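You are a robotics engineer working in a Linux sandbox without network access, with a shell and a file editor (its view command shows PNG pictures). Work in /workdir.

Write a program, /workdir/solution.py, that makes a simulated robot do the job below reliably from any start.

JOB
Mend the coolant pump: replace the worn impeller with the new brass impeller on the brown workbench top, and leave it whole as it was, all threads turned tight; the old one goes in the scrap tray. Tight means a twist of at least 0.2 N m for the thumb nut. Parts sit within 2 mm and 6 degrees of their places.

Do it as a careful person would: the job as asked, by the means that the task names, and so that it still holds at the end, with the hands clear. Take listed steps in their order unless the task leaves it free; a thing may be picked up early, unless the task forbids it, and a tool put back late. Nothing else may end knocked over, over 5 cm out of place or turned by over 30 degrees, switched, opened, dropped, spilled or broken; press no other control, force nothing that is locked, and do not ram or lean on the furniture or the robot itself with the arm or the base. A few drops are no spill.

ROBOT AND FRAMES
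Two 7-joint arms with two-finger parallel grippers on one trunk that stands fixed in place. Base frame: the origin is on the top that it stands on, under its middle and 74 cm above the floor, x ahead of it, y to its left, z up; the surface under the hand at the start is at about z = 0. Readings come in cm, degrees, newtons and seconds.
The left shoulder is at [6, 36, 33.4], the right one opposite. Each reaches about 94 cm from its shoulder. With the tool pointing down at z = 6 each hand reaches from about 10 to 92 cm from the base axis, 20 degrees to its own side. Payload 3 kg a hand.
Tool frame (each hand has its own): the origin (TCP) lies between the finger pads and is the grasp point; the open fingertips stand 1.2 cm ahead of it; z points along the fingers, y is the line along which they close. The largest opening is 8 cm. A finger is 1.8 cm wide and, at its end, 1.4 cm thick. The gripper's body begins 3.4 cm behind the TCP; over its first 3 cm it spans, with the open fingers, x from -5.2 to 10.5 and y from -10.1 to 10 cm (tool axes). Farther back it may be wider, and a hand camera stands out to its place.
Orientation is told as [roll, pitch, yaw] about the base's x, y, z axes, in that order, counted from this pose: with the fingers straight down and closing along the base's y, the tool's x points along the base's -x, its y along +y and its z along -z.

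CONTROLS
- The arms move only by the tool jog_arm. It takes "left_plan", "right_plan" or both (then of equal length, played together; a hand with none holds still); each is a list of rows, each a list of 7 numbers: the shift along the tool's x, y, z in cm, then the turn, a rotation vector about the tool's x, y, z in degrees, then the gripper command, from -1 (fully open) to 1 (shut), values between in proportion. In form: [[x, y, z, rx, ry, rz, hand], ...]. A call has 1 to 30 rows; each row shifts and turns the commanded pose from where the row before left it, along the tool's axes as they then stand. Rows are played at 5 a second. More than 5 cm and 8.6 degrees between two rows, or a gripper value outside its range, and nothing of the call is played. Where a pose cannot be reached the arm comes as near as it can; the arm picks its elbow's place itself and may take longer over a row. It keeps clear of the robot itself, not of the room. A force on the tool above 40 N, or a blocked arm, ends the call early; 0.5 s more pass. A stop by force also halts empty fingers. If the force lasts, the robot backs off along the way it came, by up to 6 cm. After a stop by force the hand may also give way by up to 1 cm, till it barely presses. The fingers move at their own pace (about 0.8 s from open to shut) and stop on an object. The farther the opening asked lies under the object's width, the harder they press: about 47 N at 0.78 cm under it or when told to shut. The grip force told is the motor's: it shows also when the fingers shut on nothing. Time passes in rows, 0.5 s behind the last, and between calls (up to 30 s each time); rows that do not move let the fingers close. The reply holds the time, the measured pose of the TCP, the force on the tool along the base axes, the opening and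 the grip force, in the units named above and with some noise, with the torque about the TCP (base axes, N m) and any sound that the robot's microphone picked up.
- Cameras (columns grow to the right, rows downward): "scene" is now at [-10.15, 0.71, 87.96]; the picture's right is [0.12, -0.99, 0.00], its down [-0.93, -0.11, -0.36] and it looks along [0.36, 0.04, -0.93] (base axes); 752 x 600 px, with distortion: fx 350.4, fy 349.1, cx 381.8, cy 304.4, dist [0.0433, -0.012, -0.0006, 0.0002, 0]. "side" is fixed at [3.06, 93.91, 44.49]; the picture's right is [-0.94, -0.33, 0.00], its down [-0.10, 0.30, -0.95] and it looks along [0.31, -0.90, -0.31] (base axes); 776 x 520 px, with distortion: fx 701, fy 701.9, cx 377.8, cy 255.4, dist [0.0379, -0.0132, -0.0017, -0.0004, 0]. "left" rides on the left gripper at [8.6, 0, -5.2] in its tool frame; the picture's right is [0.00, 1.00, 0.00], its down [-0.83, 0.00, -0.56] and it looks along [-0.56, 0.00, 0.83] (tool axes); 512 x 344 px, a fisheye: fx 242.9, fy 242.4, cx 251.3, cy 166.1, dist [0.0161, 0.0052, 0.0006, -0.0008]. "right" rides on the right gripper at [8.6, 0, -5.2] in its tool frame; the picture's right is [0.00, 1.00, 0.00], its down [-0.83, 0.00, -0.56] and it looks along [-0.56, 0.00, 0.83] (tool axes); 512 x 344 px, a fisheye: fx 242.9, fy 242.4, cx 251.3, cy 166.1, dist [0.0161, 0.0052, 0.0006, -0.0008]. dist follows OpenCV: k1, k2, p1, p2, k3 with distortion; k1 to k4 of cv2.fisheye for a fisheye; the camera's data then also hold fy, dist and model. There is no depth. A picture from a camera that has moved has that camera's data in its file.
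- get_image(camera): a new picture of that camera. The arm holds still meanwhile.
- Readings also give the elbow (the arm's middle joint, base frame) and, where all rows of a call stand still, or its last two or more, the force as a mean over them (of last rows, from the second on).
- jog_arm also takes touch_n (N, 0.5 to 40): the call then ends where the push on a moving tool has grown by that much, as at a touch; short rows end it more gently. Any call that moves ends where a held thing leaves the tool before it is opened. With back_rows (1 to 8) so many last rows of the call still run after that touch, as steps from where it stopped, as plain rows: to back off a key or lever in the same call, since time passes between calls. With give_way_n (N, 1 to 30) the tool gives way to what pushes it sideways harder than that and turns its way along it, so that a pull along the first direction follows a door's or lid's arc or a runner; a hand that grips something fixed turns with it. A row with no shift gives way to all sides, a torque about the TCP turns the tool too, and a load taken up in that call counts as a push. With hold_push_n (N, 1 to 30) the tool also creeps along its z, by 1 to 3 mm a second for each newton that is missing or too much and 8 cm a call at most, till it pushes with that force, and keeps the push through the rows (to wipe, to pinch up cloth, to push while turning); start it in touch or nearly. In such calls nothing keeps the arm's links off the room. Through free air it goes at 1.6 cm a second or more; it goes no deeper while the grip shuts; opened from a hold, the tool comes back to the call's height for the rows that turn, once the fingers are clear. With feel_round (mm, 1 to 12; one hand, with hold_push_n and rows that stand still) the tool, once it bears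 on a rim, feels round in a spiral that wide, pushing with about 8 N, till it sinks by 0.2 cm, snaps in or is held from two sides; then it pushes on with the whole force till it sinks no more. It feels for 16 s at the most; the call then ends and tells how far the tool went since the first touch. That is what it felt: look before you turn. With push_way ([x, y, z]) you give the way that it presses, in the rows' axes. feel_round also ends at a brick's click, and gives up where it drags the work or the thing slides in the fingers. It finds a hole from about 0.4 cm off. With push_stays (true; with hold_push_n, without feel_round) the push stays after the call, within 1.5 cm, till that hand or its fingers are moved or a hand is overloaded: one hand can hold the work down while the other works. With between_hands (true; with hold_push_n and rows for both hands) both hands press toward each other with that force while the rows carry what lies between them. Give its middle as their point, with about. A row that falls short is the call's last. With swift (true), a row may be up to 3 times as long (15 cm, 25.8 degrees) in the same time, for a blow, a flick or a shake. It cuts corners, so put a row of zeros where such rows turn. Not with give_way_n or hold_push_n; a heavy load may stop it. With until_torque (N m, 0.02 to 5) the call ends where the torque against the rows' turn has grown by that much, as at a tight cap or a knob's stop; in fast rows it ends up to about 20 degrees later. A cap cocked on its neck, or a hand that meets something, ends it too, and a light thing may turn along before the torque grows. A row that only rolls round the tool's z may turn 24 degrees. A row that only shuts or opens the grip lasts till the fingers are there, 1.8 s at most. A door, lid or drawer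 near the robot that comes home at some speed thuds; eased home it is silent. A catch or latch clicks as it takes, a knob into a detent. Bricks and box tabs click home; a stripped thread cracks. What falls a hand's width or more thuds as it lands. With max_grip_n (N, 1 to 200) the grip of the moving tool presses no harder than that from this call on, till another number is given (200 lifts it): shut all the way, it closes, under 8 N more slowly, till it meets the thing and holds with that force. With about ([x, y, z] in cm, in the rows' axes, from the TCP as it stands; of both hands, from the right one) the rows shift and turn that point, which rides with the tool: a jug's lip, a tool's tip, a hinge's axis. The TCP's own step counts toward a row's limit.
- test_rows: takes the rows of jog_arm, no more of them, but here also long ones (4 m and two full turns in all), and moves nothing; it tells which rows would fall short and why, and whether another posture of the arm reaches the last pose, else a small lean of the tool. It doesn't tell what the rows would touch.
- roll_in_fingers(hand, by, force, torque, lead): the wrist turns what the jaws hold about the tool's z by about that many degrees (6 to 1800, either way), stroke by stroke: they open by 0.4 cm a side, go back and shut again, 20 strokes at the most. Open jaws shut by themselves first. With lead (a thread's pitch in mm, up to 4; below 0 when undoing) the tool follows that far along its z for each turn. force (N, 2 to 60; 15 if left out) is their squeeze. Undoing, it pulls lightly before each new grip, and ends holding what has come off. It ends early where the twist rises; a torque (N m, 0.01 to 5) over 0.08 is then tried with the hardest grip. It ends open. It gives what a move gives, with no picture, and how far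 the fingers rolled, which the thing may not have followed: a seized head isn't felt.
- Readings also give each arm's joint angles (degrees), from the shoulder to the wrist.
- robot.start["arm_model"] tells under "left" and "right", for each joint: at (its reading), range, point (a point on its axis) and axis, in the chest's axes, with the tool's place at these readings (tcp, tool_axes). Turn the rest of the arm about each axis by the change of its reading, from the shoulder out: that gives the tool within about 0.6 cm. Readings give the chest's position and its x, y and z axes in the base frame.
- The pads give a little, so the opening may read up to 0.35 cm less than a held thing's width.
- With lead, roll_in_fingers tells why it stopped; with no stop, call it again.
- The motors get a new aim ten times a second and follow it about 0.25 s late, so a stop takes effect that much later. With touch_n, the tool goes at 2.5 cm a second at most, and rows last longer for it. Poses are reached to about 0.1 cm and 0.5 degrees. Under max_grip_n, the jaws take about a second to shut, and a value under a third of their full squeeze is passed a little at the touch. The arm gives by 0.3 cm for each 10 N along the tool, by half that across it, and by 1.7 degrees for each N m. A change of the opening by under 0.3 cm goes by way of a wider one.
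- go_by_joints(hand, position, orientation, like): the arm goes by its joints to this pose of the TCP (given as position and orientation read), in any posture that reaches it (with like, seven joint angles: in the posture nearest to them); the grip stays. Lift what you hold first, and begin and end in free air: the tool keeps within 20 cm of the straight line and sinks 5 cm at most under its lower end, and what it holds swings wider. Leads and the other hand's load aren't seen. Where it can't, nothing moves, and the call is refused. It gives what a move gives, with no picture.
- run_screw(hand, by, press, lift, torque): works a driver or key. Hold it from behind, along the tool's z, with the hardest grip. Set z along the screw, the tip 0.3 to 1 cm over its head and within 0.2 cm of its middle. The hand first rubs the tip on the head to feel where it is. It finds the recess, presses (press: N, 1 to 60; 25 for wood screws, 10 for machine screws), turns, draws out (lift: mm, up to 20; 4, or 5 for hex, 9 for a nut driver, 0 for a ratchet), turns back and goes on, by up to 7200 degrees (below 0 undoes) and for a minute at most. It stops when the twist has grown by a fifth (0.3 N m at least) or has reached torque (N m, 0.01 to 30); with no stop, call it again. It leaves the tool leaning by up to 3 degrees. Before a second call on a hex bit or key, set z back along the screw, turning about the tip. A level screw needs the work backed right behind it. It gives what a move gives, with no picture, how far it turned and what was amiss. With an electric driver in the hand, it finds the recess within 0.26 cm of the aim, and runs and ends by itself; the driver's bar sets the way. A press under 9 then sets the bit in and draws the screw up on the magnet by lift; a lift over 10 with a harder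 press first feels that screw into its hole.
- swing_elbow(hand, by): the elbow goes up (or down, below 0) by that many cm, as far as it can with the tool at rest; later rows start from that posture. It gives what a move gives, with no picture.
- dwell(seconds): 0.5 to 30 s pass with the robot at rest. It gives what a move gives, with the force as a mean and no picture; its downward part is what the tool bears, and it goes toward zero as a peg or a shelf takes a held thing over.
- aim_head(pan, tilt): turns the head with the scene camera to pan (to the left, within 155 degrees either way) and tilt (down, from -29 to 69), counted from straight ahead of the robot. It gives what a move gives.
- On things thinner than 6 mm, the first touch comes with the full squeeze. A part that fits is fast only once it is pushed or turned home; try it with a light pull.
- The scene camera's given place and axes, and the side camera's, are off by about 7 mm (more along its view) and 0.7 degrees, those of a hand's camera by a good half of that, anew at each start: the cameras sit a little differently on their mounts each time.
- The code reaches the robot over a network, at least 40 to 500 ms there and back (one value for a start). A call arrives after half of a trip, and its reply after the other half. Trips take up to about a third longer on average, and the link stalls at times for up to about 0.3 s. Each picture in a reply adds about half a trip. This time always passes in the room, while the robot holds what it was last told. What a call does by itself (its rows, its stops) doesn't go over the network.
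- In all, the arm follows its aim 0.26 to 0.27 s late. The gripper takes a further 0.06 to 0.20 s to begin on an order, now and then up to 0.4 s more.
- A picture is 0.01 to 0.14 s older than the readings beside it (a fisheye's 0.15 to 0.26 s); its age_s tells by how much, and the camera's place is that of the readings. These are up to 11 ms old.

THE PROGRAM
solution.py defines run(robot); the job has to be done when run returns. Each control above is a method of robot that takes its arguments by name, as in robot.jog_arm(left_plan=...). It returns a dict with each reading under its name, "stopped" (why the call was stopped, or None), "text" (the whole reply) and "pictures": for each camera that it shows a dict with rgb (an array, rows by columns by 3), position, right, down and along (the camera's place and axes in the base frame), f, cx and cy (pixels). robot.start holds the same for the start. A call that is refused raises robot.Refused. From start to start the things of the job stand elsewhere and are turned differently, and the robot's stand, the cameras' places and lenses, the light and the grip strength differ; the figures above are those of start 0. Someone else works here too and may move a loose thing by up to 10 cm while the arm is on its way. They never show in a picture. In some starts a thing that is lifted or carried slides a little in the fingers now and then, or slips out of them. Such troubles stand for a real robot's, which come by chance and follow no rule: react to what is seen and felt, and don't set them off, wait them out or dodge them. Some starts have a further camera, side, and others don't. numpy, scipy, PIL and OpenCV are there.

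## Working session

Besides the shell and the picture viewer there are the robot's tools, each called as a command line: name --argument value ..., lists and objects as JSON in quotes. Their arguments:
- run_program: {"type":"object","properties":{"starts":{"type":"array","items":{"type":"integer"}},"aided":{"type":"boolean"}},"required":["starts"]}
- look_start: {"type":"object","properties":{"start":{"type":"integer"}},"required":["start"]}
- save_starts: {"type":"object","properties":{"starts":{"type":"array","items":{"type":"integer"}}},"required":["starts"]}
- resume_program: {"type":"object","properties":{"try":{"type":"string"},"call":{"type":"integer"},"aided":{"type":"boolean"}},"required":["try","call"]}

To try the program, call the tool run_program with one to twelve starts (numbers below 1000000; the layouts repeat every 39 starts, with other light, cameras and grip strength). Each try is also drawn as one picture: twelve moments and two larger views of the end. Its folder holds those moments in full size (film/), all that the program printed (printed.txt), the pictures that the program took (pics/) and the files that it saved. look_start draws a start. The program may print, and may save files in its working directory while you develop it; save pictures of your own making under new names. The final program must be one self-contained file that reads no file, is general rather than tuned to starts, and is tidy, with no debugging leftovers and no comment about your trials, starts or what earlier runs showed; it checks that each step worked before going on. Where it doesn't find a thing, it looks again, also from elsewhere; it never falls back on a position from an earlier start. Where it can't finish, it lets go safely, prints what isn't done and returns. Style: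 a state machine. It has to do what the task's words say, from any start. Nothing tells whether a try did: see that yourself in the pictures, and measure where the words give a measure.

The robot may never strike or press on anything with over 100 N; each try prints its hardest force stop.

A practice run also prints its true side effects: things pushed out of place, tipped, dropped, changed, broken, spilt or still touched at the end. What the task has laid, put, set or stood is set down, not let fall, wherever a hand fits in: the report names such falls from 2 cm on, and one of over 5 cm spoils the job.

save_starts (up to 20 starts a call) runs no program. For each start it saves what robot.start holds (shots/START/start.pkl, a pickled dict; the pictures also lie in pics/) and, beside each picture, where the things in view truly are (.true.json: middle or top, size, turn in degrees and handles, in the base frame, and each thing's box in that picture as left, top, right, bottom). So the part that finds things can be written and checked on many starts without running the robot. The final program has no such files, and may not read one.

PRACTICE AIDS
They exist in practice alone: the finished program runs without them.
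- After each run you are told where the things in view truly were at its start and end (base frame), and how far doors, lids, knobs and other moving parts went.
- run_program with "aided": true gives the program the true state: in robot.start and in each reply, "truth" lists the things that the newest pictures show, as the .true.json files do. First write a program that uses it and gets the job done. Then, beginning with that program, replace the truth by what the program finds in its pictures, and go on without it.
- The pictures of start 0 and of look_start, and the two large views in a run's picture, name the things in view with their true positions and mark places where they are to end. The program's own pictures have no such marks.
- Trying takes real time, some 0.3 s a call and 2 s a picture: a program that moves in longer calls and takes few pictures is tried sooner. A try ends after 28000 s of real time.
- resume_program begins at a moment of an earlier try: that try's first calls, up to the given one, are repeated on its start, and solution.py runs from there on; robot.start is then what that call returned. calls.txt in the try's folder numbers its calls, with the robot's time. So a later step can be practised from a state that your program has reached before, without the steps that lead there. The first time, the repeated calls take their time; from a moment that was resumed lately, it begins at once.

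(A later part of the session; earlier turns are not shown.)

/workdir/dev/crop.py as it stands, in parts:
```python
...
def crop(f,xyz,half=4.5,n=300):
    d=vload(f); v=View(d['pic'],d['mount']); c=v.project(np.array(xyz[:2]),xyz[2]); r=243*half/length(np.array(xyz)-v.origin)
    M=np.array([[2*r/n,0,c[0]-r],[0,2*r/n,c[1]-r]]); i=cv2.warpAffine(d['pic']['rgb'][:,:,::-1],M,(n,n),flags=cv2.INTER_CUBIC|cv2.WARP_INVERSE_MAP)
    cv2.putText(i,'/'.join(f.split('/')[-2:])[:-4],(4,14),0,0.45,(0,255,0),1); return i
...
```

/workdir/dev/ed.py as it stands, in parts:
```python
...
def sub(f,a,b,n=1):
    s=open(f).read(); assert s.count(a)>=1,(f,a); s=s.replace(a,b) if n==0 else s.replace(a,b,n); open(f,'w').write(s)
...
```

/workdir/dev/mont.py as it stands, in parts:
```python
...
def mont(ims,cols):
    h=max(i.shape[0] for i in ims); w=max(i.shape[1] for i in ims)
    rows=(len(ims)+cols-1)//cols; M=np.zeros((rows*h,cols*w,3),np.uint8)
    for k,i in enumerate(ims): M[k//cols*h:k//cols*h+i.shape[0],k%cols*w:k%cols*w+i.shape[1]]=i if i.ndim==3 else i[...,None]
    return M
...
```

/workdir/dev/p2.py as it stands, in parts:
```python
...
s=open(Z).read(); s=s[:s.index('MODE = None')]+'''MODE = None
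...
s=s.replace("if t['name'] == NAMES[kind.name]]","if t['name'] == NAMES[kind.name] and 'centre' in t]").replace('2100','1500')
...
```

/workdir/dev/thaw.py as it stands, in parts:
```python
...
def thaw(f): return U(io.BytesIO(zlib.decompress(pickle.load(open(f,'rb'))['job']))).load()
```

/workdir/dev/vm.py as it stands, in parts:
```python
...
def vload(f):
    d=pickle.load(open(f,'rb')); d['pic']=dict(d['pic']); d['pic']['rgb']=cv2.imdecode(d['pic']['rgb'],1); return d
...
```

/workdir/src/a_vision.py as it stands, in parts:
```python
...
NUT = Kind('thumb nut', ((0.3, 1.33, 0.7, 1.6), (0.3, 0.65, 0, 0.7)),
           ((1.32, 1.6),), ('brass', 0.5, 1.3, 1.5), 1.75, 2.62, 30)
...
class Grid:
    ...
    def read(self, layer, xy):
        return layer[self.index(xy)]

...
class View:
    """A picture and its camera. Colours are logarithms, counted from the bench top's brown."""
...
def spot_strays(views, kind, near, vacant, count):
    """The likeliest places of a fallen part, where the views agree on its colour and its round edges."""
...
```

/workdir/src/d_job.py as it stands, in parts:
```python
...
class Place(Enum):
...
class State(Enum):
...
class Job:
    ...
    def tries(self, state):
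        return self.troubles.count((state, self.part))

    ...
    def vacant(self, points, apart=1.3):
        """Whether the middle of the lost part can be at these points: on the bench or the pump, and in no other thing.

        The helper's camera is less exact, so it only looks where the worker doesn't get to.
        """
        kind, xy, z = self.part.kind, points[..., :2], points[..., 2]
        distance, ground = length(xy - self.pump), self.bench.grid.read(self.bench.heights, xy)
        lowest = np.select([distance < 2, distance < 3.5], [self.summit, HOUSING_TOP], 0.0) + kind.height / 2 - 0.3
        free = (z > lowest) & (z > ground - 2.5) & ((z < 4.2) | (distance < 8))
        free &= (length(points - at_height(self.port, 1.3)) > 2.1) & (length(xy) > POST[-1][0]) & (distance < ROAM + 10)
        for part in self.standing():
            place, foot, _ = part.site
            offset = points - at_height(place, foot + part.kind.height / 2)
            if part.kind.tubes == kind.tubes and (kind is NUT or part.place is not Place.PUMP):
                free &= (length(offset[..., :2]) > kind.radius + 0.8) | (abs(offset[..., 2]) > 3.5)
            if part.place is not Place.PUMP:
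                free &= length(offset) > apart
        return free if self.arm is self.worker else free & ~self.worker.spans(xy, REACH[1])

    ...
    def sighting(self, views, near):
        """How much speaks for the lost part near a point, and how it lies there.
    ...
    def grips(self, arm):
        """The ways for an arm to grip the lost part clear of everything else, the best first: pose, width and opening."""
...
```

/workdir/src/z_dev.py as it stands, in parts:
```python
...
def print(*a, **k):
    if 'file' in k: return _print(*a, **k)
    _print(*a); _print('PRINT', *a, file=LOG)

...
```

run_program --starts '[0,1,3,5,7,11,12,15,21,29,31,37]' --aided true

```text
start 0: the program ran to its end; ended at 1547 s after 740 calls; force stops 0; side effects: none; picture: runs/041_start0/film.png
truly, at the start (base frame, cm): brass impeller middle [30.7, 31.3, 0.9], turned -89.0 degrees; stage chamber middle [22.5, 20.0, 3.5], turned -90.0 degrees; stage chamber middle [22.5, 20.0, 5.6], turned -90.0 degrees; suction cover middle [22.5, 20.0, 7.9], turned -90.0 degrees; thumb nut middle [22.5, 25.2, 8.7], turned -90.0 degrees; thumb nut middle [22.5, 14.8, 8.7], turned -90.0 degrees; scrap top [20.1, -9.9, 0.4], turned -73.0 degrees; pump leaflet middle [55.4, 18.5, 13.3], turned -87.0 degrees; electric motor middle [59.5, -14.8, 5.6], turned -110.0 degrees; water pump pliers middle [62.9, 69.9, 0.8], turned -98.0 degrees
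truly, at the end (base frame, cm): brass impeller middle [22.5, 20.0, 3.1], turned 151.0 degrees; stage chamber middle [22.5, 20.0, 3.5], turned 32.0 degrees; stage chamber middle [22.5, 20.0, 5.6], turned -31.0 degrees; suction cover middle [22.5, 19.9, 7.9], turned -90.0 degrees; thumb nut middle [22.5, 25.2, 8.6], turned 77.0 degrees; thumb nut middle [22.5, 14.8, 8.7], turned 67.0 degrees; worn impeller middle [20.0, -10.5, 1.3], turned -62.0 degrees; scrap top [20.1, -9.9, 0.4], turned -73.0 degrees; scrap tray middle [20.1, -9.9, 1.5], turned -73.0 degrees
pick: the fingers shut to 0.01 cm instead of 5.73 cm
fit: made-up stop
run_down: made-up stop
tighten: a thumb nut still turned
tighten: made-up stop
tighten: made-up stop
The pump is mended, and the worn impeller lies in the scrap tray.

start 1: the program ran to its end; ended at 1589 s after 827 calls; force stops 0; side effects: none; picture: runs/041_start1/film.png
truly, at the start (base frame, cm): brass impeller middle [12.8, -15.1, 0.9], turned 130.0 degrees; stage chamber middle [30.1, -19.4, 3.5], turned -45.0 degrees; stage chamber middle [30.1, -19.4, 5.6], turned -45.0 degrees; suction cover middle [30.1, -19.4, 7.9], turned -45.0 degrees; thumb nut middle [26.4, -15.8, 8.7], turned -45.0 degrees; thumb nut middle [33.7, -23.1, 8.7], turned -45.0 degrees; scrap top [53.9, -39.7, 0.4], turned -39.0 degrees; pump leaflet middle [45.6, 2.0, 13.3], turned -31.0 degrees; electric motor middle [80.8, -17.9, 5.6], turned -65.0 degrees; scrap tray middle [53.9, -39.7, 1.5], turned -39.0 degrees
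truly, at the end (base frame, cm): brass impeller middle [30.0, -19.4, 3.1], turned 76.0 degrees; stage chamber middle [30.1, -19.5, 3.5], turned -45.0 degrees; stage chamber middle [30.1, -19.4, 5.6], turned -45.0 degrees; suction cover middle [30.1, -19.4, 7.9], turned -46.0 degrees; thumb nut middle [26.4, -15.8, 8.7], turned -91.0 degrees; thumb nut middle [33.7, -23.1, 8.7], turned -104.0 degrees; worn impeller middle [54.1, -39.9, 1.3], turned 61.0 degrees; scrap top [54.0, -39.7, 0.4], turned -39.0 degrees; pump leaflet middle [45.6, 2.0, 13.3], turned -31.0 degrees
park: made-up stop
pick: made-up stop
pick: made-up stop
pick: the fingers shut to 0.04 cm instead of 1.86 cm
fit: made-up stop
pick: made-up stop
pick: made-up stop
tighten: made-up stop
tighten: made-up stop
tighten: made-up stop
tighten: made-up stop
The pump is mended, and the worn impeller lies in the scrap tray.

start 3: the program ran to its end; ended at 1314 s after 649 calls; force stops 0; side effects: none; picture: runs/041_start3/film.png
truly, at the start (base frame, cm): brass impeller middle [14.3, -8.3, 0.9], turned -149.0 degrees; stage chamber middle [30.0, -19.5, 3.5], turned -45.0 degrees; stage chamber middle [30.0, -19.5, 5.6], turned -45.0 degrees; suction cover middle [30.0, -19.5, 7.9], turned -45.0 degrees; thumb nut middle [26.4, -15.8, 8.7], turned -45.0 degrees; thumb nut middle [33.7, -23.1, 8.7], turned -45.0 degrees; scrap top [47.9, -41.4, 0.4], turned -61.0 degrees; pump leaflet middle [56.0, 1.5, 13.3], turned -41.0 degrees; scrap tray middle [47.9, -41.4, 1.5], turned -61.0 degrees
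truly, at the end (base frame, cm): brass impeller middle [30.1, -19.4, 3.1], turned 135.0 degrees; stage chamber middle [30.0, -19.5, 3.5], turned -45.0 degrees; stage chamber middle [30.0, -19.4, 5.6], turned -46.0 degrees; suction cover middle [30.0, -19.4, 7.9], turned -46.0 degrees; thumb nut middle [26.4, -15.8, 8.7], turned -84.0 degrees; thumb nut middle [33.7, -23.1, 8.6], turned -94.0 degrees; worn impeller middle [48.0, -41.5, 1.3], turned 118.0 degrees; scrap top [47.9, -41.4, 0.4], turned -61.0 degrees
unscrew: made-up stop
choose: made-up stop
unscrew: made-up stop
lift_off: made-up stop
park: made-up stop
park: made-up stop
pick: made-up stop
pick: made-up stop
pick: made-up stop
fit: made-up stop
run_down: made-up stop
run_down: made-up stop
The pump is mended, and the worn impeller lies in the scrap tray.

start 5: the program ran to its end; ended at 1246 s after 623 calls; force stops 0; side effects: none; picture: runs/041_start5/film.png
truly, at the start (base frame, cm): brass impeller middle [26.5, -0.6, 0.9], turned -44.0 degrees; stage chamber middle [27.5, -15.0, 3.5], turned -90.0 degrees; stage chamber middle [27.5, -15.0, 5.6], turned -90.0 degrees; suction cover middle [27.5, -15.0, 7.9], turned -90.0 degrees; thumb nut middle [27.5, -9.8, 8.7], turned -90.0 degrees; thumb nut middle [27.5, -20.2, 8.7], turned -90.0 degrees; scrap top [31.7, -35.8, 0.4], turned -122.0 degrees; pump leaflet middle [59.1, -17.3, 13.3], turned -96.0 degrees; electric motor middle [64.5, -49.8, 5.6], turned -110.0 degrees; scrap tray middle [31.7, -35.8, 1.5], turned -122.0 degrees
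truly, at the end (base frame, cm): brass impeller middle [27.5, -15.0, 3.1], turned -90.0 degrees; stage chamber middle [27.5, -15.0, 3.4], turned -90.0 degrees; stage chamber middle [27.5, -15.0, 5.6], turned -90.0 degrees; suction cover middle [27.5, -15.1, 7.9], turned -90.0 degrees; thumb nut middle [27.5, -9.8, 8.7], turned -18.0 degrees; thumb nut middle [27.5, -20.2, 8.7], turned -120.0 degrees; worn impeller middle [31.8, -34.2, 1.3], turned -66.0 degrees; scrap top [31.7, -35.9, 0.4], turned -122.0 degrees
unscrew: made-up stop
lift_off: made-up stop
lift_off: made-up stop
pick: made-up stop
fit: made-up stop
run_down: made-up stop
pick: made-up stop
run_down: made-up stop
run_down: made-up stop
tighten: made-up stop
tighten: made-up stop
The pump is mended, and the worn impeller lies in the scrap tray.

start 7: the program ran to its end; ended at 1319 s after 675 calls; force stops 0; side effects: none; picture: runs/041_start7/film.png
truly, at the start (base frame, cm): brass impeller middle [9.7, -12.1, 0.9], turned 138.0 degrees; stage chamber middle [22.5, -10.0, 3.5], turned -90.0 degrees; stage chamber middle [22.5, -10.0, 5.6], turned -90.0 degrees; suction cover middle [22.5, -10.0, 7.9], turned -90.0 degrees; thumb nut middle [22.5, -4.8, 8.7], turned -90.0 degrees; thumb nut middle [22.5, -15.2, 8.7], turned -90.0 degrees; scrap top [26.9, -37.5, 0.4], turned -72.0 degrees; pump leaflet middle [56.8, -1.4, 13.3], turned -78.0 degrees; scrap tray middle [26.9, -37.5, 1.5], turned -72.0 degrees; electric motor middle [59.5, -44.8, 5.6], turned -110.0 degrees
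truly, at the end (base frame, cm): brass impeller middle [22.5, -10.0, 3.1], turned -90.0 degrees; stage chamber middle [22.5, -10.0, 3.5], turned -91.0 degrees; stage chamber middle [22.5, -10.0, 5.6], turned -91.0 degrees; suction cover middle [22.5, -10.0, 7.9], turned -91.0 degrees; thumb nut middle [22.5, -4.8, 8.7], turned -48.0 degrees; thumb nut middle [22.5, -15.2, 8.6], turned -149.0 degrees; worn impeller middle [26.1, -35.3, 1.3], turned -150.0 degrees; scrap top [26.8, -37.5, 0.4], turned -72.0 degrees; scrap tray middle [26.8, -37.5, 1.5], turned -72.0 degrees; pump leaflet middle [56.8, -1.4, 13.3], turned -78.0 degrees
unscrew: made-up stop
unscrew: made-up stop
unscrew: made-up stop
pick: made-up stop
pick: made-up stop
fit: made-up stop
pick: made-up stop
fit: made-up stop
tighten: made-up stop
tighten: made-up stop
tighten: made-up stop
tighten: made-up stop
tighten: made-up stop
Not done: the thumb nuts are not known to be tight.

start 11: the program ran to its end; ended at 1227 s after 639 calls; force stops 2, the hardest at 40 N; side effects: none; picture: runs/041_start11/film.png
truly, at the start (base frame, cm): brass impeller middle [36.1, 3.4, 0.9], turned -98.0 degrees; stage chamber middle [27.5, -15.0, 3.5], turned -90.0 degrees; stage chamber middle [27.5, -15.0, 5.6], turned -90.0 degrees; suction cover middle [27.5, -15.0, 7.9], turned -90.0 degrees; thumb nut middle [27.5, -9.8, 8.7], turned -90.0 degrees; thumb nut middle [27.5, -20.2, 8.7], turned -90.0 degrees; scrap top [26.8, -38.7, 0.4], turned -55.0 degrees; pump leaflet middle [54.9, -15.4, 13.3], turned -101.0 degrees; scrap tray middle [26.8, -38.7, 1.5], turned -55.0 degrees; electric motor middle [64.5, -49.8, 5.6], turned -110.0 degrees
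truly, at the end (base frame, cm): brass impeller middle [27.5, -15.0, 3.1], turned 150.0 degrees; stage chamber middle [27.5, -15.0, 3.5], turned -90.0 degrees; stage chamber middle [27.5, -15.0, 5.7], turned -90.0 degrees; suction cover middle [27.5, -15.0, 7.9], turned -91.0 degrees; thumb nut middle [27.5, -9.8, 8.7], turned -156.0 degrees; thumb nut middle [27.5, -20.2, 8.6], turned -172.0 degrees; worn impeller middle [26.5, -36.3, 1.3], turned -153.0 degrees; scrap top [26.9, -38.7, 0.4], turned -55.0 degrees; pump leaflet middle [54.9, -15.4, 13.3], turned -101.0 degrees
lift_off: made-up stop
pick: made-up stop
pick: made-up stop
run_down: made-up stop
run_down: made-up stop
run_down: made-up stop
run_down: made-up stop
fit: made-up stop
stand_up: stopped in row 2 (left hand): the force on the tool passed its limit at 40 N (the readings are from after the stop); the commanded pose is now the measured one
stand_up: the part has left the fingers
run_down: made-up stop
tighten: made-up stop
tighten: made-up stop
tighten: made-up stop
The pump is mended, and the worn impeller lies in the scrap tray.

start 12: the program ran to its end; ended at 1652 s after 819 calls; force stops 0; side effects: none; picture: runs/041_start12/film.png
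truly, at the start (base frame, cm): brass impeller middle [15.6, -0.6, 0.9], turned 118.0 degrees; stage chamber middle [27.5, -20.0, 3.5], turned -90.0 degrees; stage chamber middle [27.5, -20.0, 5.6], turned -90.0 degrees; suction cover middle [27.5, -20.0, 7.9], turned -90.0 degrees; thumb nut middle [27.5, -14.8, 8.7], turned -90.0 degrees; thumb nut middle [27.5, -25.2, 8.7], turned -90.0 degrees; scrap top [45.8, -47.4, 0.4], turned -66.0 degrees; pump leaflet middle [58.7, -10.5, 13.3], turned -78.0 degrees; scrap tray middle [45.8, -47.4, 1.5], turned -66.0 degrees; electric motor middle [64.5, -54.8, 5.6], turned -110.0 degrees
truly, at the end (base frame, cm): brass impeller middle [27.5, -20.0, 3.1], turned 90.0 degrees; stage chamber middle [27.5, -20.0, 3.5], turned -90.0 degrees; stage chamber middle [27.5, -20.0, 5.6], turned -91.0 degrees; suction cover middle [27.5, -20.0, 7.9], turned -91.0 degrees; thumb nut middle [27.5, -14.8, 8.7], turned -56.0 degrees; thumb nut middle [27.5, -25.2, 8.6], turned 161.0 degrees; worn impeller middle [46.0, -47.6, 1.3], turned -11.0 degrees; scrap top [45.8, -47.4, 0.4], turned -66.0 degrees
unscrew: made-up stop
unscrew: made-up stop
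unscrew: made-up stop
lift_off: made-up stop
pick: made-up stop
pick: made-up stop
pick: made-up stop
fit: made-up stop
fit: the part has left the fingers
fit: made-up stop
tighten: made-up stop
The pump is mended, and the worn impeller lies in the scrap tray.

start 15: the program ran to its end; ended at 3007 s after 1586 calls; force stops 0; side effects: none; picture: runs/041_start15/film.png
truly, at the start (base frame, cm): brass impeller middle [19.3, -8.9, 0.9], turned 148.0 degrees; stage chamber middle [30.0, -19.5, 3.5], turned -45.0 degrees; stage chamber middle [30.0, -19.5, 5.6], turned -45.0 degrees; suction cover middle [30.0, -19.5, 7.9], turned -45.0 degrees; thumb nut middle [26.4, -15.8, 8.7], turned -45.0 degrees; thumb nut middle [33.7, -23.1, 8.7], turned -45.0 degrees; scrap top [57.4, -35.1, 0.4], turned -17.0 degrees; pump leaflet middle [41.8, -0.1, 13.3], turned -29.0 degrees; electric motor middle [80.8, -17.9, 5.6], turned -65.0 degrees; scrap tray middle [57.4, -35.1, 1.5], turned -17.0 degrees
truly, at the end (base frame, cm): brass impeller middle [17.3, -18.9, 1.9], turned 117.0 degrees; stage chamber middle [18.1, -14.2, 1.3], turned -25.0 degrees; brass impeller middle [16.8, -21.1, 0.9], turned -88.0 degrees; stage chamber middle [15.0, -5.0, 1.3], turned -145.0 degrees; suction cover middle [21.9, -30.0, 1.3], turned 180.0 degrees; thumb nut middle [10.1, -12.1, 0.8], turned -155.0 degrees; thumb nut middle [13.8, -12.9, 0.8], turned 56.0 degrees; worn impeller middle [44.0, -20.0, 0.9], turned 80.0 degrees; scrap top [57.4, -35.1, 0.4], turned -17.0 degrees; pump leaflet middle [41.8, -0.1, 13.3], turned -29.0 degrees
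park: made-up stop
park: made-up stop
lift_off: made-up stop
fit: made-up stop
stand_up: the part has left the fingers
search: the impeller is not to be seen
search: the impeller is not to be seen
search: the impeller is not to be seen
search: the impeller is not to be seen
search: the impeller is not to be seen
Not done: the impeller is not on the pump; the chamber is not on the pump; the cover is not on the pump; the thumb nut is not on the pump; the worn impeller is not in the scrap tray; the thumb nuts are not known to be tight.

start 21: the program ran to its end; ended at 1293 s after 615 calls; force stops 0; side effects: none; picture: runs/041_start21/film.png
truly, at the start (base frame, cm): brass impeller middle [37.9, -0.8, 0.9], turned -111.0 degrees; stage chamber middle [27.5, -25.0, 3.5], turned -90.0 degrees; stage chamber middle [27.5, -25.0, 5.6], turned -90.0 degrees; suction cover middle [27.5, -25.0, 7.9], turned -90.0 degrees; thumb nut middle [27.5, -19.8, 8.7], turned -90.0 degrees; thumb nut middle [27.5, -30.2, 8.7], turned -90.0 degrees; scrap top [28.3, -49.3, 0.4], turned -82.0 degrees; pump leaflet middle [60.8, -27.4, 13.3], turned -75.0 degrees; scrap tray middle [28.3, -49.3, 1.5], turned -82.0 degrees; electric motor middle [64.5, -59.8, 5.6], turned -110.0 degrees; water pump pliers middle [67.9, 24.9, 0.8], turned -98.0 degrees
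truly, at the end (base frame, cm): brass impeller middle [27.5, -25.0, 3.1], turned 150.0 degrees; stage chamber middle [27.5, -25.0, 3.5], turned -90.0 degrees; stage chamber middle [27.5, -25.0, 5.6], turned -90.0 degrees; suction cover middle [27.5, -25.0, 7.9], turned -91.0 degrees; thumb nut middle [27.5, -19.8, 8.7], turned -30.0 degrees; thumb nut middle [27.5, -30.2, 8.7], turned -143.0 degrees; worn impeller middle [29.7, -51.7, 1.3], turned -26.0 degrees; scrap top [28.4, -49.3, 0.4], turned -82.0 degrees
unscrew: made-up stop
lift_off: made-up stop
lift_off: made-up stop
lift_off: made-up stop
lift_off: made-up stop
pick: made-up stop
pick: made-up stop
fit: made-up stop
run_down: made-up stop
scrap: made-up stop
The pump is mended, and the worn impeller lies in the scrap tray.

start 29: the program ran to its end; ended at 980 s after 580 calls; force stops 0; side effects: none; picture: runs/041_start29/film.png
truly, at the start (base frame, cm): brass impeller middle [16.0, -8.8, 0.9], turned 82.0 degrees; stage chamber middle [22.5, -25.0, 3.5], turned -90.0 degrees; stage chamber middle [22.5, -25.0, 5.6], turned -90.0 degrees; suction cover middle [22.5, -25.0, 7.9], turned -90.0 degrees; thumb nut middle [22.5, -19.8, 8.7], turned -90.0 degrees; thumb nut middle [22.5, -30.2, 8.7], turned -90.0 degrees; scrap top [33.2, -56.2, 0.4], turned -79.0 degrees; pump leaflet middle [55.1, -20.5, 13.3], turned -91.0 degrees; scrap tray middle [33.2, -56.2, 1.5], turned -79.0 degrees; electric motor middle [59.5, -59.8, 5.6], turned -110.0 degrees
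truly, at the end (base frame, cm): brass impeller middle [16.0, -8.8, 0.9], turned 82.0 degrees; stage chamber middle [13.0, -26.0, 1.6], turned -62.0 degrees; brass impeller middle [35.8, -2.0, 0.9], turned -10.0 degrees; stage chamber middle [26.0, -1.1, 1.3], turned -55.0 degrees; suction cover middle [26.0, -10.0, 1.3], turned -135.0 degrees; thumb nut middle [11.1, -15.0, 0.8], turned 154.0 degrees; thumb nut middle [17.1, 0.0, 0.8], turned -56.0 degrees; worn impeller middle [22.5, -25.0, 3.1], turned -90.0 degrees; scrap top [33.2, -56.2, 0.4], turned -79.0 degrees; pump leaflet middle [55.1, -20.5, 13.3], turned -91.0 degrees
unscrew: made-up stop
unscrew: made-up stop
lift_off: made-up stop
lift_off: made-up stop
lift_off: made-up stop
lift_off: made-up stop
park: the part has left the fingers
park: the part has left the fingers
retrieve: the chamber lies where no hand can grip it
retrieve: the chamber lies where no hand can grip it
retrieve: the chamber lies where no hand can grip it
retrieve: the chamber lies where no hand can grip it
retrieve: the chamber lies where no hand can grip it
Not done: the chamber is not on the pump; the impeller is not on the pump; the cover is not on the pump; the thumb nut is not on the pump; the worn impeller is not in the scrap tray; the thumb nuts are not known to be tight.

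start 31: the program ran to its end; ended at 1378 s after 656 calls; force stops 0; side effects: none; picture: runs/041_start31/film.png
truly, at the start (base frame, cm): brass impeller middle [36.4, 3.6, 0.9], turned 63.0 degrees; stage chamber middle [27.5, -15.0, 3.5], turned -90.0 degrees; stage chamber middle [27.5, -15.0, 5.6], turned -90.0 degrees; suction cover middle [27.5, -15.0, 7.9], turned -90.0 degrees; thumb nut middle [27.5, -9.8, 8.7], turned -90.0 degrees; thumb nut middle [27.5, -20.2, 8.7], turned -90.0 degrees; scrap top [32.5, -45.1, 0.4], turned -98.0 degrees; pump leaflet middle [57.4, -12.4, 13.3], turned -87.0 degrees; scrap tray middle [32.5, -45.1, 1.5], turned -98.0 degrees; electric motor middle [64.5, -49.8, 5.6], turned -110.0 degrees
truly, at the end (base frame, cm): brass impeller middle [27.5, -15.0, 3.1], turned -30.0 degrees; stage chamber middle [27.5, -15.0, 3.5], turned -90.0 degrees; stage chamber middle [27.5, -15.0, 5.6], turned -90.0 degrees; suction cover middle [27.5, -14.9, 7.9], turned 89.0 degrees; thumb nut middle [27.5, -9.8, 8.7], turned -68.0 degrees; thumb nut middle [27.5, -20.2, 8.6], turned -52.0 degrees; worn impeller middle [32.1, -42.8, 1.3], turned 173.0 degrees; scrap top [32.5, -45.1, 0.4], turned -98.0 degrees
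park: the part has left the fingers
fit: the part has left the fingers
pick: made-up stop
fit: made-up stop
pick: made-up stop
fit: the part has left the fingers
run_down: made-up stop
run_down: made-up stop
The pump is mended, and the worn impeller lies in the scrap tray.

start 37: the program ran to its end; ended at 1448 s after 791 calls; force stops 0; side effects: none; picture: runs/041_start37/film.png
truly, at the start (base frame, cm): brass impeller middle [19.1, -10.3, 0.9], turned -147.0 degrees; stage chamber middle [27.5, -25.0, 3.5], turned -90.0 degrees; stage chamber middle [27.5, -25.0, 5.6], turned -90.0 degrees; suction cover middle [27.5, -25.0, 7.9], turned -90.0 degrees; thumb nut middle [27.5, -19.8, 8.7], turned -90.0 degrees; thumb nut middle [27.5, -30.2, 8.7], turned -90.0 degrees; scrap top [30.7, -48.5, 0.4], turned -116.0 degrees; pump leaflet middle [55.2, -22.4, 13.3], turned -89.0 degrees; scrap tray middle [30.7, -48.5, 1.5], turned -116.0 degrees; electric motor middle [64.5, -59.8, 5.6], turned -110.0 degrees
truly, at the end (base frame, cm): brass impeller middle [27.5, -25.0, 3.1], turned 90.0 degrees; stage chamber middle [27.5, -25.0, 3.5], turned -91.0 degrees; stage chamber middle [27.5, -25.0, 5.6], turned -91.0 degrees; suction cover middle [27.5, -25.0, 7.9], turned -91.0 degrees; thumb nut middle [27.5, -19.8, 8.7], turned -21.0 degrees; thumb nut middle [27.5, -30.2, 8.6], turned -87.0 degrees; worn impeller middle [30.6, -45.6, 1.3], turned 141.0 degrees; scrap top [30.7, -48.4, 0.4], turned -116.0 degrees; pump leaflet middle [55.2, -22.4, 13.3], turned -89.0 degrees
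lift_off: made-up stop
lift_off: made-up stop
lift_off: made-up stop
pick: made-up stop
pick: the fingers shut to 0.0 cm instead of 1.86 cm
fit: made-up stop
pick: made-up stop
pick: made-up stop
pick: made-up stop
run_down: made-up stop
run_down: made-up stop
pick: made-up stop
tighten: made-up stop
tighten: made-up stop
The pump is mended, and the worn impeller lies in the scrap tray.
```

```bash
cd /workdir/runs; grep -E "^(==|SIGHT|PRINT|TAKE)" 041_start29/log.txt | tail -42 | cut -c1-150; n=$(grep -n "^== RETRIEVE" 041_start29/log.txt | tail -1 | cut -d: -f1); sed -n "$n,$((n+8))p" 041_start29/log.txt | cut -c1-200; ls 041_start29/v*.pkl | tail -4; ls 041_start29/s*.pkl | tail -3; cat ../dev/thaw.py; cat ../dev/crop.py
```

```text
SIGHT 360 0.09 [ 14.39 -31.7    3.16] 70 lug 0 true ([13.0, -26.0, 1.6], 172, -62.0, 'err', np.float64(6.07))
SIGHT 360 0.08 [ 17.07 -21.29   3.52] 100 lug 179 true ([13.0, -26.0, 1.6], 172, -62.0, 'err', np.float64(6.51))
SIGHT 383 1.4 [ 13.01 -26.02   1.19] 180 lug 180 true ([13.0, -26.0, 1.6], 172, -62.0, 'err', np.float64(0.41))
== RETRIEVE chamber call 383 t 706.9 cpu 68
PRINT retrieve: the chamber lies where no hand can grip it
== SEARCH chamber call 383 t 706.9 cpu 70
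SIGHT 408 1.09 [ 13.01 -26.02   1.19] 180 lug 180 true ([13.0, -26.0, 1.6], 172, -62.0, 'err', np.float64(0.41))
SIGHT 408 0.49 [ 13.53 -25.64   3.53] 180 lug 180 true ([13.0, -26.0, 1.6], 172, -62.0, 'err', np.float64(2.03))
SIGHT 408 0.48 [ 23.37 -24.92   3.32] 40 lug 88 true ([13.0, -26.0, 1.6], 172, -62.0, 'err', np.float64(10.56))
SIGHT 408 0.09 [ 14.39 -31.7    3.16] 70 lug 0 true ([13.0, -26.0, 1.6], 172, -62.0, 'err', np.float64(6.07))
SIGHT 408 0.35 [ 17.3  -23.81   2.98] 100 lug 179 true ([13.0, -26.0, 1.6], 172, -62.0, 'err', np.float64(5.02))
SIGHT 431 1.42 [ 13.01 -26.02   1.19] 180 lug 180 true ([13.0, -26.0, 1.6], 172, -62.0, 'err', np.float64(0.41))
== RETRIEVE chamber call 431 t 774.2 cpu 91
PRINT retrieve: the chamber lies where no hand can grip it
== SEARCH chamber call 431 t 774.2 cpu 93
SIGHT 456 1.09 [ 13.01 -26.02   1.19] 180 lug 180 true ([13.0, -26.0, 1.6], 172, -62.0, 'err', np.float64(0.41))
SIGHT 456 0.59 [ 13.53 -25.64   3.53] 180 lug 180 true ([13.0, -26.0, 1.6], 172, -62.0, 'err', np.float64(2.03))
SIGHT 456 0.45 [ 23.22 -25.18   3.32] 30 lug 85 true ([13.0, -26.0, 1.6], 172, -62.0, 'err', np.float64(10.4))
SIGHT 456 0.06 [ 13.14 -29.73   2.98] 70 lug 0 true ([13.0, -26.0, 1.6], 172, -62.0, 'err', np.float64(3.98))
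SIGHT 456 0.39 [ 17.3  -23.63   2.98] 100 lug 179 true ([13.0, -26.0, 1.6], 172, -62.0, 'err', np.float64(5.1))
SIGHT 480 1.41 [ 13.01 -26.2    1.19] 180 lug 180 true ([13.0, -26.0, 1.6], 172, -62.0, 'err', np.float64(0.45))
== RETRIEVE chamber call 480 t 841.8 cpu 113
PRINT retrieve: the chamber lies where no hand can grip it
== SEARCH chamber call 480 t 841.8 cpu 115
SIGHT 509 1.04 [ 13.01 -26.     1.19] 180 lug 180 true ([13.0, -26.0, 1.6], 172, -62.0, 'err', np.float64(0.41))
SIGHT 509 0.43 [ 13.53 -25.62   3.53] 180 lug 180 true ([13.0, -26.0, 1.6], 172, -62.0, 'err', np.float64(2.03))
SIGHT 509 0.38 [ 23.2  -25.32   3.24] 30 lug 85 true ([13.0, -26.0, 1.6], 172, -62.0, 'err', np.float64(10.35))
SIGHT 509 0.22 [ 25.74 -11.12   2.16] 20 lug 47 true ([26.0, -1.1, 1.3], 0, -55.0, 'err', np.float64(10.06))
SIGHT 509 0.29 [ 17.3  -23.61   2.98] 100 lug 179 true ([13.0, -26.0, 1.6], 172, -62.0, 'err', np.float64(5.11))
SIGHT 532 1.38 [ 13.01 -26.18   1.19] 180 lug 180 true ([13.0, -26.0, 1.6], 172, -62.0, 'err', np.float64(0.45))
== RETRIEVE chamber call 532 t 911.4 cpu 133
PRINT retrieve: the chamber lies where no hand can grip it
== SEARCH chamber call 532 t 911.4 cpu 135
SIGHT 557 1.02 [ 13.01 -25.98   1.19] 180 lug 180 true ([13.0, -26.0, 1.6], 172, -62.0, 'err', np.float64(0.41))
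SIGHT 557 0.55 [ 13.53 -25.6    3.53] 180 lug 180 true ([13.0, -26.0, 1.6], 172, -62.0, 'err', np.float64(2.04))
SIGHT 557 0.35 [ 23.2  -25.32   3.24] 30 lug 85 true ([13.0, -26.0, 1.6], 172, -62.0, 'err', np.float64(10.35))
SIGHT 557 0.18 [ 25.67 -10.96   2.16] 20 lug 47 true ([26.0, -1.1, 1.3], 0, -55.0, 'err', np.float64(9.9))
SIGHT 557 0.31 [ 17.3  -23.59   2.98] 100 lug 179 true ([13.0, -26.0, 1.6], 172, -62.0, 'err', np.float64(5.12))
SIGHT 579 1.4 [ 13.01 -26.16   1.19] 180 lug 180 true ([13.0, -26.0, 1.6], 172, -62.0, 'err', np.float64(0.44))
== RETRIEVE chamber call 579 t 971.5 cpu 151
== GIVE_UP chamber call 579 t 971.5 cpu 151
PRINT Not done: the chamber is not on the pump; the impeller is not on the pump; the cover is not on the pump; the thumb nut is not on the pump; the w
== RETRIEVE chamber call 579 t 971.5 cpu 151
== GIVE_UP chamber call 579 t 971.5 cpu 151
PRINT Not done: the chamber is not on the pump; the impeller is not on the pump; the cover is not on the pump; the thumb nut is not on the pump; the worn impeller is not in the scrap tray; the thumb n
  580 t980.2 jog_26  [16.42, -20.96, 29.97] [-0.2, -0.1, -44.6] F [0.1, 0.1, -0.8] Tz 0.02 gap 2.12 0.0 el [2, 22, 63] J [140, 15, -64]  
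041_start29/v0557.pkl
041_start29/v0565.pkl
041_start29/v0571.pkl
041_start29/v0579.pkl
041_start29/s0431.pkl
041_start29/s0480.pkl
041_start29/s0532.pkl
import sys,pickle,io,zlib; sys.path.insert(0,'/workdir/src')
import d_job; from d_job import *
class U(pickle.Unpickler):
    def persistent_load(s, i):
        if i == 'spy': return None
        if i[0] == 'kind': return {k.name: k for k in (NUT, COVER, CHAMBER, IMPELLER, WORN)}[i[1]]
        if i[0] == 'enum': return getattr(d_job,i[1])[i[2]]
        return getattr(d_job,i[1])
def thaw(f): return U(io.BytesIO(zlib.decompress(pickle.load(open(f,'rb'))['job']))).load()
import sys; from vm import *
from a_vision import *
def crop(f,xyz,half=4.5,n=300):
    d=vload(f); v=View(d['pic'],d['mount']); c=v.project(np.array(xyz[:2]),xyz[2]); r=243*half/length(np.array(xyz)-v.origin)
    M=np.array([[2*r/n,0,c[0]-r],[0,2*r/n,c[1]-r]]); i=cv2.warpAffine(d['pic']['rgb'][:,:,::-1],M,(n,n),flags=cv2.INTER_CUBIC|cv2.WARP_INVERSE_MAP)
    cv2.putText(i,'/'.join(f.split('/')[-2:])[:-4],(4,14),0,0.45,(0,255,0),1); return i
if __name__=='__main__':
    R='/workdir/runs/'
    L=[('024_start36/v0351',(45.7,-1.9,1.4),3),('024_start36/v0355',(45.7,-1.9,1.4),3),('024_start36/v0136',(17.9,-4.1,.8),3),('024_start6/v0331',(27.5,-20.2,9.3),3),('024_start2/v0305',(32.5,-11.6,1.6),8),
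       ('022_start9/v0081',(8.5,-7.2,.9),4),('022_start9/v0085',(8.5,-7.2,.9),4),('024_start36/v0184',(38,-25.2,1.3),4.5),('024_start36/v0207',(31,1,.9),4),('024_start36/v0167',(37,-14.9,1.3),8)]
    cv2.imwrite('/workdir/my/a.png',mont([crop(R+f+'.pkl',p,h) for f,p,h in L],5))
```

```bash
cd /workdir/runs; n=$(grep -n "^PRINT stand_up" 041_start15/log.txt | tail -1 | cut -d: -f1); sed -n "$((n-4)),\$p" 041_start15/log.txt | grep -E "^(==|SIGHT|PRINT|TAKE)" | head -36 | cut -c1-150
```

```text
== STAND_UP impeller call 261 t 544.8 cpu 22
PRINT stand_up: the part has left the fingers
== SEARCH impeller call 264 t 551.1 cpu 23
SIGHT 276 0.07 [ 10.54 -11.88   2.39] 80 lug -1 true ([17.3, -18.9, 1.9], 32, 117.0, 'err', np.float64(9.76))
SIGHT 276 0.21 [ 19.21 -18.71   2.91] 80 lug -1 true ([17.3, -18.9, 1.9], 32, 117.0, 'err', np.float64(2.17))
SIGHT 276 0.07 [ 13.99 -12.24   2.39] 80 lug 0 true ([17.3, -18.9, 1.9], 32, 117.0, 'err', np.float64(7.45))
SIGHT 276 0.11 [ 18.63 -17.8    2.33] 90 lug 10 true ([17.3, -18.9, 1.9], 32, 117.0, 'err', np.float64(1.78))
SIGHT 307 0.62 [ 16.89 -17.71   3.21] 170 lug 180 true ([17.3, -18.9, 1.9], 32, 117.0, 'err', np.float64(1.81))
SIGHT 307 0.25 [ 13.74 -11.04   2.39] 60 lug 0 true ([17.3, -18.9, 1.9], 32, 117.0, 'err', np.float64(8.65))
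SIGHT 307 0.22 [  9.84 -11.71   2.1 ] 40 lug 0 true ([17.3, -18.9, 1.9], 32, 117.0, 'err', np.float64(10.36))
SIGHT 307 0.52 [ 17.14 -17.77   2.53] 60 lug 0 true ([17.3, -18.9, 1.9], 32, 117.0, 'err', np.float64(1.3))
SIGHT 319 0.07 [ 17.04 -17.71   2.91] 90 lug -20 true ([17.3, -18.9, 1.9], 32, 117.0, 'err', np.float64(1.59))
SIGHT 331 0.06 [ 17.14 -17.63   2.97] 90 lug -20 true ([17.3, -18.9, 1.9], 32, 117.0, 'err', np.float64(1.67))
SIGHT 355 0.17 [ 10.39 -11.86   2.25] 100 lug -180 true ([17.3, -18.9, 1.9], 32, 117.0, 'err', np.float64(9.87))
SIGHT 355 0.38 [ 17.08 -17.61   1.88] 110 lug -180 true ([17.3, -18.9, 1.9], 32, 117.0, 'err', np.float64(1.31))
SIGHT 355 0.24 [ 14.52 -13.54   2.39] 70 lug 0 true ([17.3, -18.9, 1.9], 32, 117.0, 'err', np.float64(6.06))
SIGHT 355 0.38 [ 19.16 -18.61   2.47] 80 lug -1 true ([17.3, -18.9, 1.9], 32, 117.0, 'err', np.float64(1.97))
SIGHT 367 0.04 [ 17.23 -17.61   2.91] 90 lug -20 true ([17.3, -18.9, 1.9], 32, 117.0, 'err', np.float64(1.64))
SIGHT 379 0.05 [ 19.16 -18.46   2.47] 70 lug 0 true ([17.3, -18.9, 1.9], 32, 117.0, 'err', np.float64(2.0))
SIGHT 398 0.29 [ 10.14 -11.61   2.39] 90 lug -10 true ([17.3, -18.9, 1.9], 32, 117.0, 'err', np.float64(10.23))
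SIGHT 398 0.18 [ 13.44 -13.15   1.95] 30 lug 0 true ([17.3, -18.9, 1.9], 32, 117.0, 'err', np.float64(6.93))
SIGHT 398 0.3 [ 17.14 -17.85   2.33] 90 lug -30 true ([17.3, -18.9, 1.9], 32, 117.0, 'err', np.float64(1.14))
SIGHT 398 0.44 [ 17.24 -17.49   3.06] 80 lug 0 true ([17.3, -18.9, 1.9], 32, 117.0, 'err', np.float64(1.83))
SIGHT 411 0.08 [ 17.24 -17.78   2.91] 90 lug -20 true ([17.3, -18.9, 1.9], 32, 117.0, 'err', np.float64(1.51))
SIGHT 423 0.37 [ 17.59 -17.71   3.06] 180 lug 180 true ([17.3, -18.9, 1.9], 32, 117.0, 'err', np.float64(1.69))
SIGHT 423 0.23 [ 10.46 -11.24   2.47] 50 lug 0 true ([17.3, -18.9, 1.9], 32, 117.0, 'err', np.float64(10.29))
SIGHT 423 0.46 [ 10.73 -11.74   2.33] 50 lug 0 true ([17.3, -18.9, 1.9], 32, 117.0, 'err', np.float64(9.72))
SIGHT 423 0.34 [ 10.4  -11.49   2.26] 50 lug 0 true ([17.3, -18.9, 1.9], 32, 117.0, 'err', np.float64(10.13))
SIGHT 423 0.53 [ 14.05 -12.24   2.33] 50 lug 0 true ([17.3, -18.9, 1.9], 32, 117.0, 'err', np.float64(7.42))
SIGHT 436 0.08 [ 13.47 -12.68   2.03] 110 lug 180 true ([17.3, -18.9, 1.9], 32, 117.0, 'err', np.float64(7.31))
SIGHT 448 0.14 [  9.85 -11.89   2.18] 110 lug 180 true ([17.3, -18.9, 1.9], 32, 117.0, 'err', np.float64(10.23))
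SIGHT 460 0.11 [ 17.15 -17.85   2.47] 80 lug 0 true ([17.3, -18.9, 1.9], 32, 117.0, 'err', np.float64(1.2))
SIGHT 474 0.75 [ 18.7  -18.29   2.33] 120 lug 180 true ([17.3, -18.9, 1.9], 32, 117.0, 'err', np.float64(1.58))
SIGHT 474 0.54 [ 10.89 -12.65   2.26] 40 lug 0 true ([17.3, -18.9, 1.9], 32, 117.0, 'err', np.float64(8.95))
SIGHT 474 0.67 [ 19.   -23.88   2.91] 60 lug 0 true ([16.8, -21.1, 0.9], 0, -88.0, 'err', np.float64(4.08))
SIGHT 474 0.77 [ 14.39 -13.65   2.55] 60 lug 0 true ([17.3, -18.9, 1.9], 32, 117.0, 'err', np.float64(6.04))
```

```bash
cd /workdir/dev; cat > t43.py <<'E'
from crop import *
import thaw as T
R='/workdir/runs/'
L=[('041_start29/v0565',(13,-26,1.6),12),('041_start29/v0571',(13,-26,1.6),12),('041_start29/v0579',(13,-26,1.6),12),
   ('041_start15/v0311',(17.3,-18.9,1.9),8),('041_start15/v0315',(17.3,-18.9,1.9),8),('041_start15/v0319',(17.3,-18.9,1.9),8)]
cv2.imwrite('/workdir/my/a.png',mont([crop(R+f+'.pkl',p,h,420) for f,p,h in L],3))
j=T.thaw(R+'041_start29/s0532.pkl')
print(j.part.kind.name,j.part.lie,[ (a.side,len(j.grips(a))) for a in (j.worker,j.helper)])
b=j.bench; 
for x in range(4,20,2): print(x,[round(float(b.grid.read(b.heights,np.array([x,y])))) for y in range(-36,-14,2)])
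E
PYTHONPATH=.:$PYTHONPATH python t43.py
```

```text
chamber [[ 1.30062590e+01 -2.61776974e+01  1.19125000e+00]
 [ 1.22464680e-16  0.00000000e+00 -1.00000000e+00]
 [-9.99999499e-01  9.99999499e-04 -1.22464619e-16]] [('left', 0), ('right', 0)]
4 [27, 22, 18, 13, 8, 3, 0, 0, 0, 0, 0]
6 [28, 25, 19, 14, 8, 3, 0, 0, 0, 0, 0]
8 [24, 22, 18, 13, 8, 3, 0, 0, 0, 0, 0]
10 [19, 18, 15, 11, 6, 1, 0, 0, 0, 0, 0]
12 [14, 13, 11, 7, 3, 0, 0, 0, 0, 0, 0]
14 [8, 8, 6, 3, 0, 0, 0, 0, 0, 0, 0]
16 [3, 3, 1, 0, 0, 0, 0, 0, 0, 0, 0]
18 [0, 0, 0, 0, 0, 0, 0, 0, 0, 0, 0]
```

View /workdir/my/a.png

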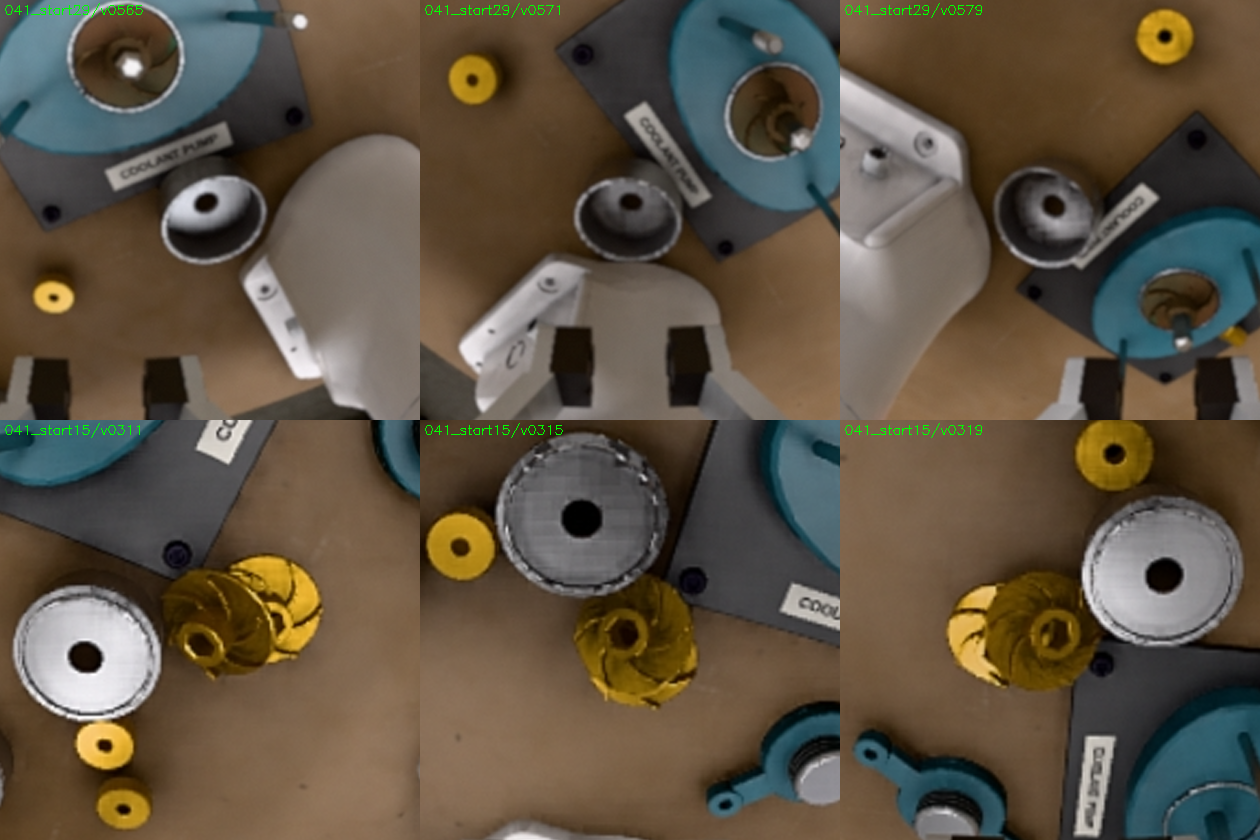

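```bash
cd /workdir/dev; cat > e55.py <<'E'
from ed import *
sub(J,"""        The helper's camera is less exact, so it only looks where the worker doesn't get to.
""","""        It is looked for on top of its twin only once a search has failed, as the twin is easily taken for it.
        The helper's camera is less exact, so it only looks where the worker doesn't get to.
""")
sub(J,"""            if part.kind.tubes == kind.tubes and (kind is NUT or part.place is not Place.PUMP):
                free &=""","""            on_twin = part.kind is kind and part.place is Place.BENCH and self.tries(State.SEARCH)
            if part.kind.tubes == kind.tubes and (kind is NUT or part.place is not Place.PUMP) and not on_twin:
                free &=""")
E
PYTHONPATH=.:$PYTHONPATH python e55.py; ls ../runs/041_start15/s*.pkl | tr '\n' ' ' | sed 's#../runs/041_start15/##g'; cat > t44.py <<'E'
from vm import *
import thaw as T
from d_job import *
import glob
np.set_printoptions(precision=2,suppress=True)
R='/workdir/runs/041_start15/'
ss=sorted(glob.glob(R+'s*.pkl')); j=T.thaw([s for s in ss if int(s[-8:-4])>300][0]); print(j.tries(State.SEARCH),j.part.kind.name,j.part.place,j.part.xy)
def V(*ns): return [View(d['pic'],d['mount']) for d in (vload(R+f'v{n:04d}.pkl') for n in ns)]
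vs=sorted(int(f[-8:-4]) for f in glob.glob(R+'v*.pkl')); print([v for v in vs if 264<v<335])
wide=V(*[v for v in vs if 264<v<=276]); close=V(311,315,319)
for p in spot_strays(wide,j.part.kind,j.part.xy,j.vacant,5):
    sc,lie=j.sighting(wide,p); print('wide',round(sc,2),lie[0],lie[1])
    if sc>0.3:
        sc,lie=j.sighting(close,lie[0]); print('   close',round(sc,2),lie[0],lie[1]); j.part.lie=lie; j.part.xy=lie[0,:2]
        g=j.grips(j.worker); print('   grips',len(g),g[:2])
E
PYTHONPATH=.:$PYTHONPATH timeout 250 python t44.py
```

```text
s0023.pkl s0041.pkl s0067.pkl s0077.pkl s0103.pkl s0112.pkl s0119.pkl s0128.pkl s0135.pkl s0137.pkl s0150.pkl s0174.pkl s0178.pkl s0185.pkl s0194.pkl s0203.pkl s0212.pkl s0221.pkl s0225.pkl s0232.pkl s0241.pkl s0254.pkl s0261.pkl s0264.pkl s0524.pkl s0769.pkl s1042.pkl s1289.pkl s1585.pkl 1 impeller Place.LOST [ 17.3  -13.83]
[268, 272, 276, 281, 286, 290, 294, 299, 303, 307, 311, 315, 319, 323, 327, 331]
wide 1.26 [ 17.25 -18.93   1.74] [0.09 0.49 0.87]
   close 1.03 [ 17.25 -18.79   2.03] [0.09 0.49 0.87]
   grips 60 [[array([ 17.34, -18.26,   3.59, -99.91,  10.  ,   0.  ]), 1.86, 4.0600000000000005], [array([ 17.33, -18.31,   3.64, -99.91,  20.  ,   0.  ]), 1.86, 4.0600000000000005]]
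wide 0.07 [ 10.54 -11.88   2.39] [-0.8  -0.58  0.17]
wide 0.07 [ 13.99 -12.24   2.39] [-0.04 -0.98  0.17]
wide 1.06 [ 17.3  -18.88   1.74] [-0.09  0.49  0.87]
   close 1.06 [ 17.15 -18.88   2.03] [0.09 0.49 0.87]
   grips 60 [[array([ 17.24, -18.35,   3.59, -99.91,  10.  ,   0.  ]), 1.86, 4.0600000000000005], [array([ 17.24, -18.4 ,   3.64, -99.91,  20.  ,   0.  ]), 1.86, 4.0600000000000005]]
wide 0.7 [ 17.11 -19.68   0.56] [-0.04 -0.64 -0.77]
   close 0.99 [ 17.26 -18.8    2.47] [0.09 0.49 0.87]
   grips 60 [[array([ 17.35, -18.27,   4.03, -99.91,  10.  ,   0.  ]), 1.86, 4.0600000000000005], [array([ 17.35, -18.32,   4.08, -99.91,  20.  ,   0.  ]), 1.86, 4.0600000000000005]]
```

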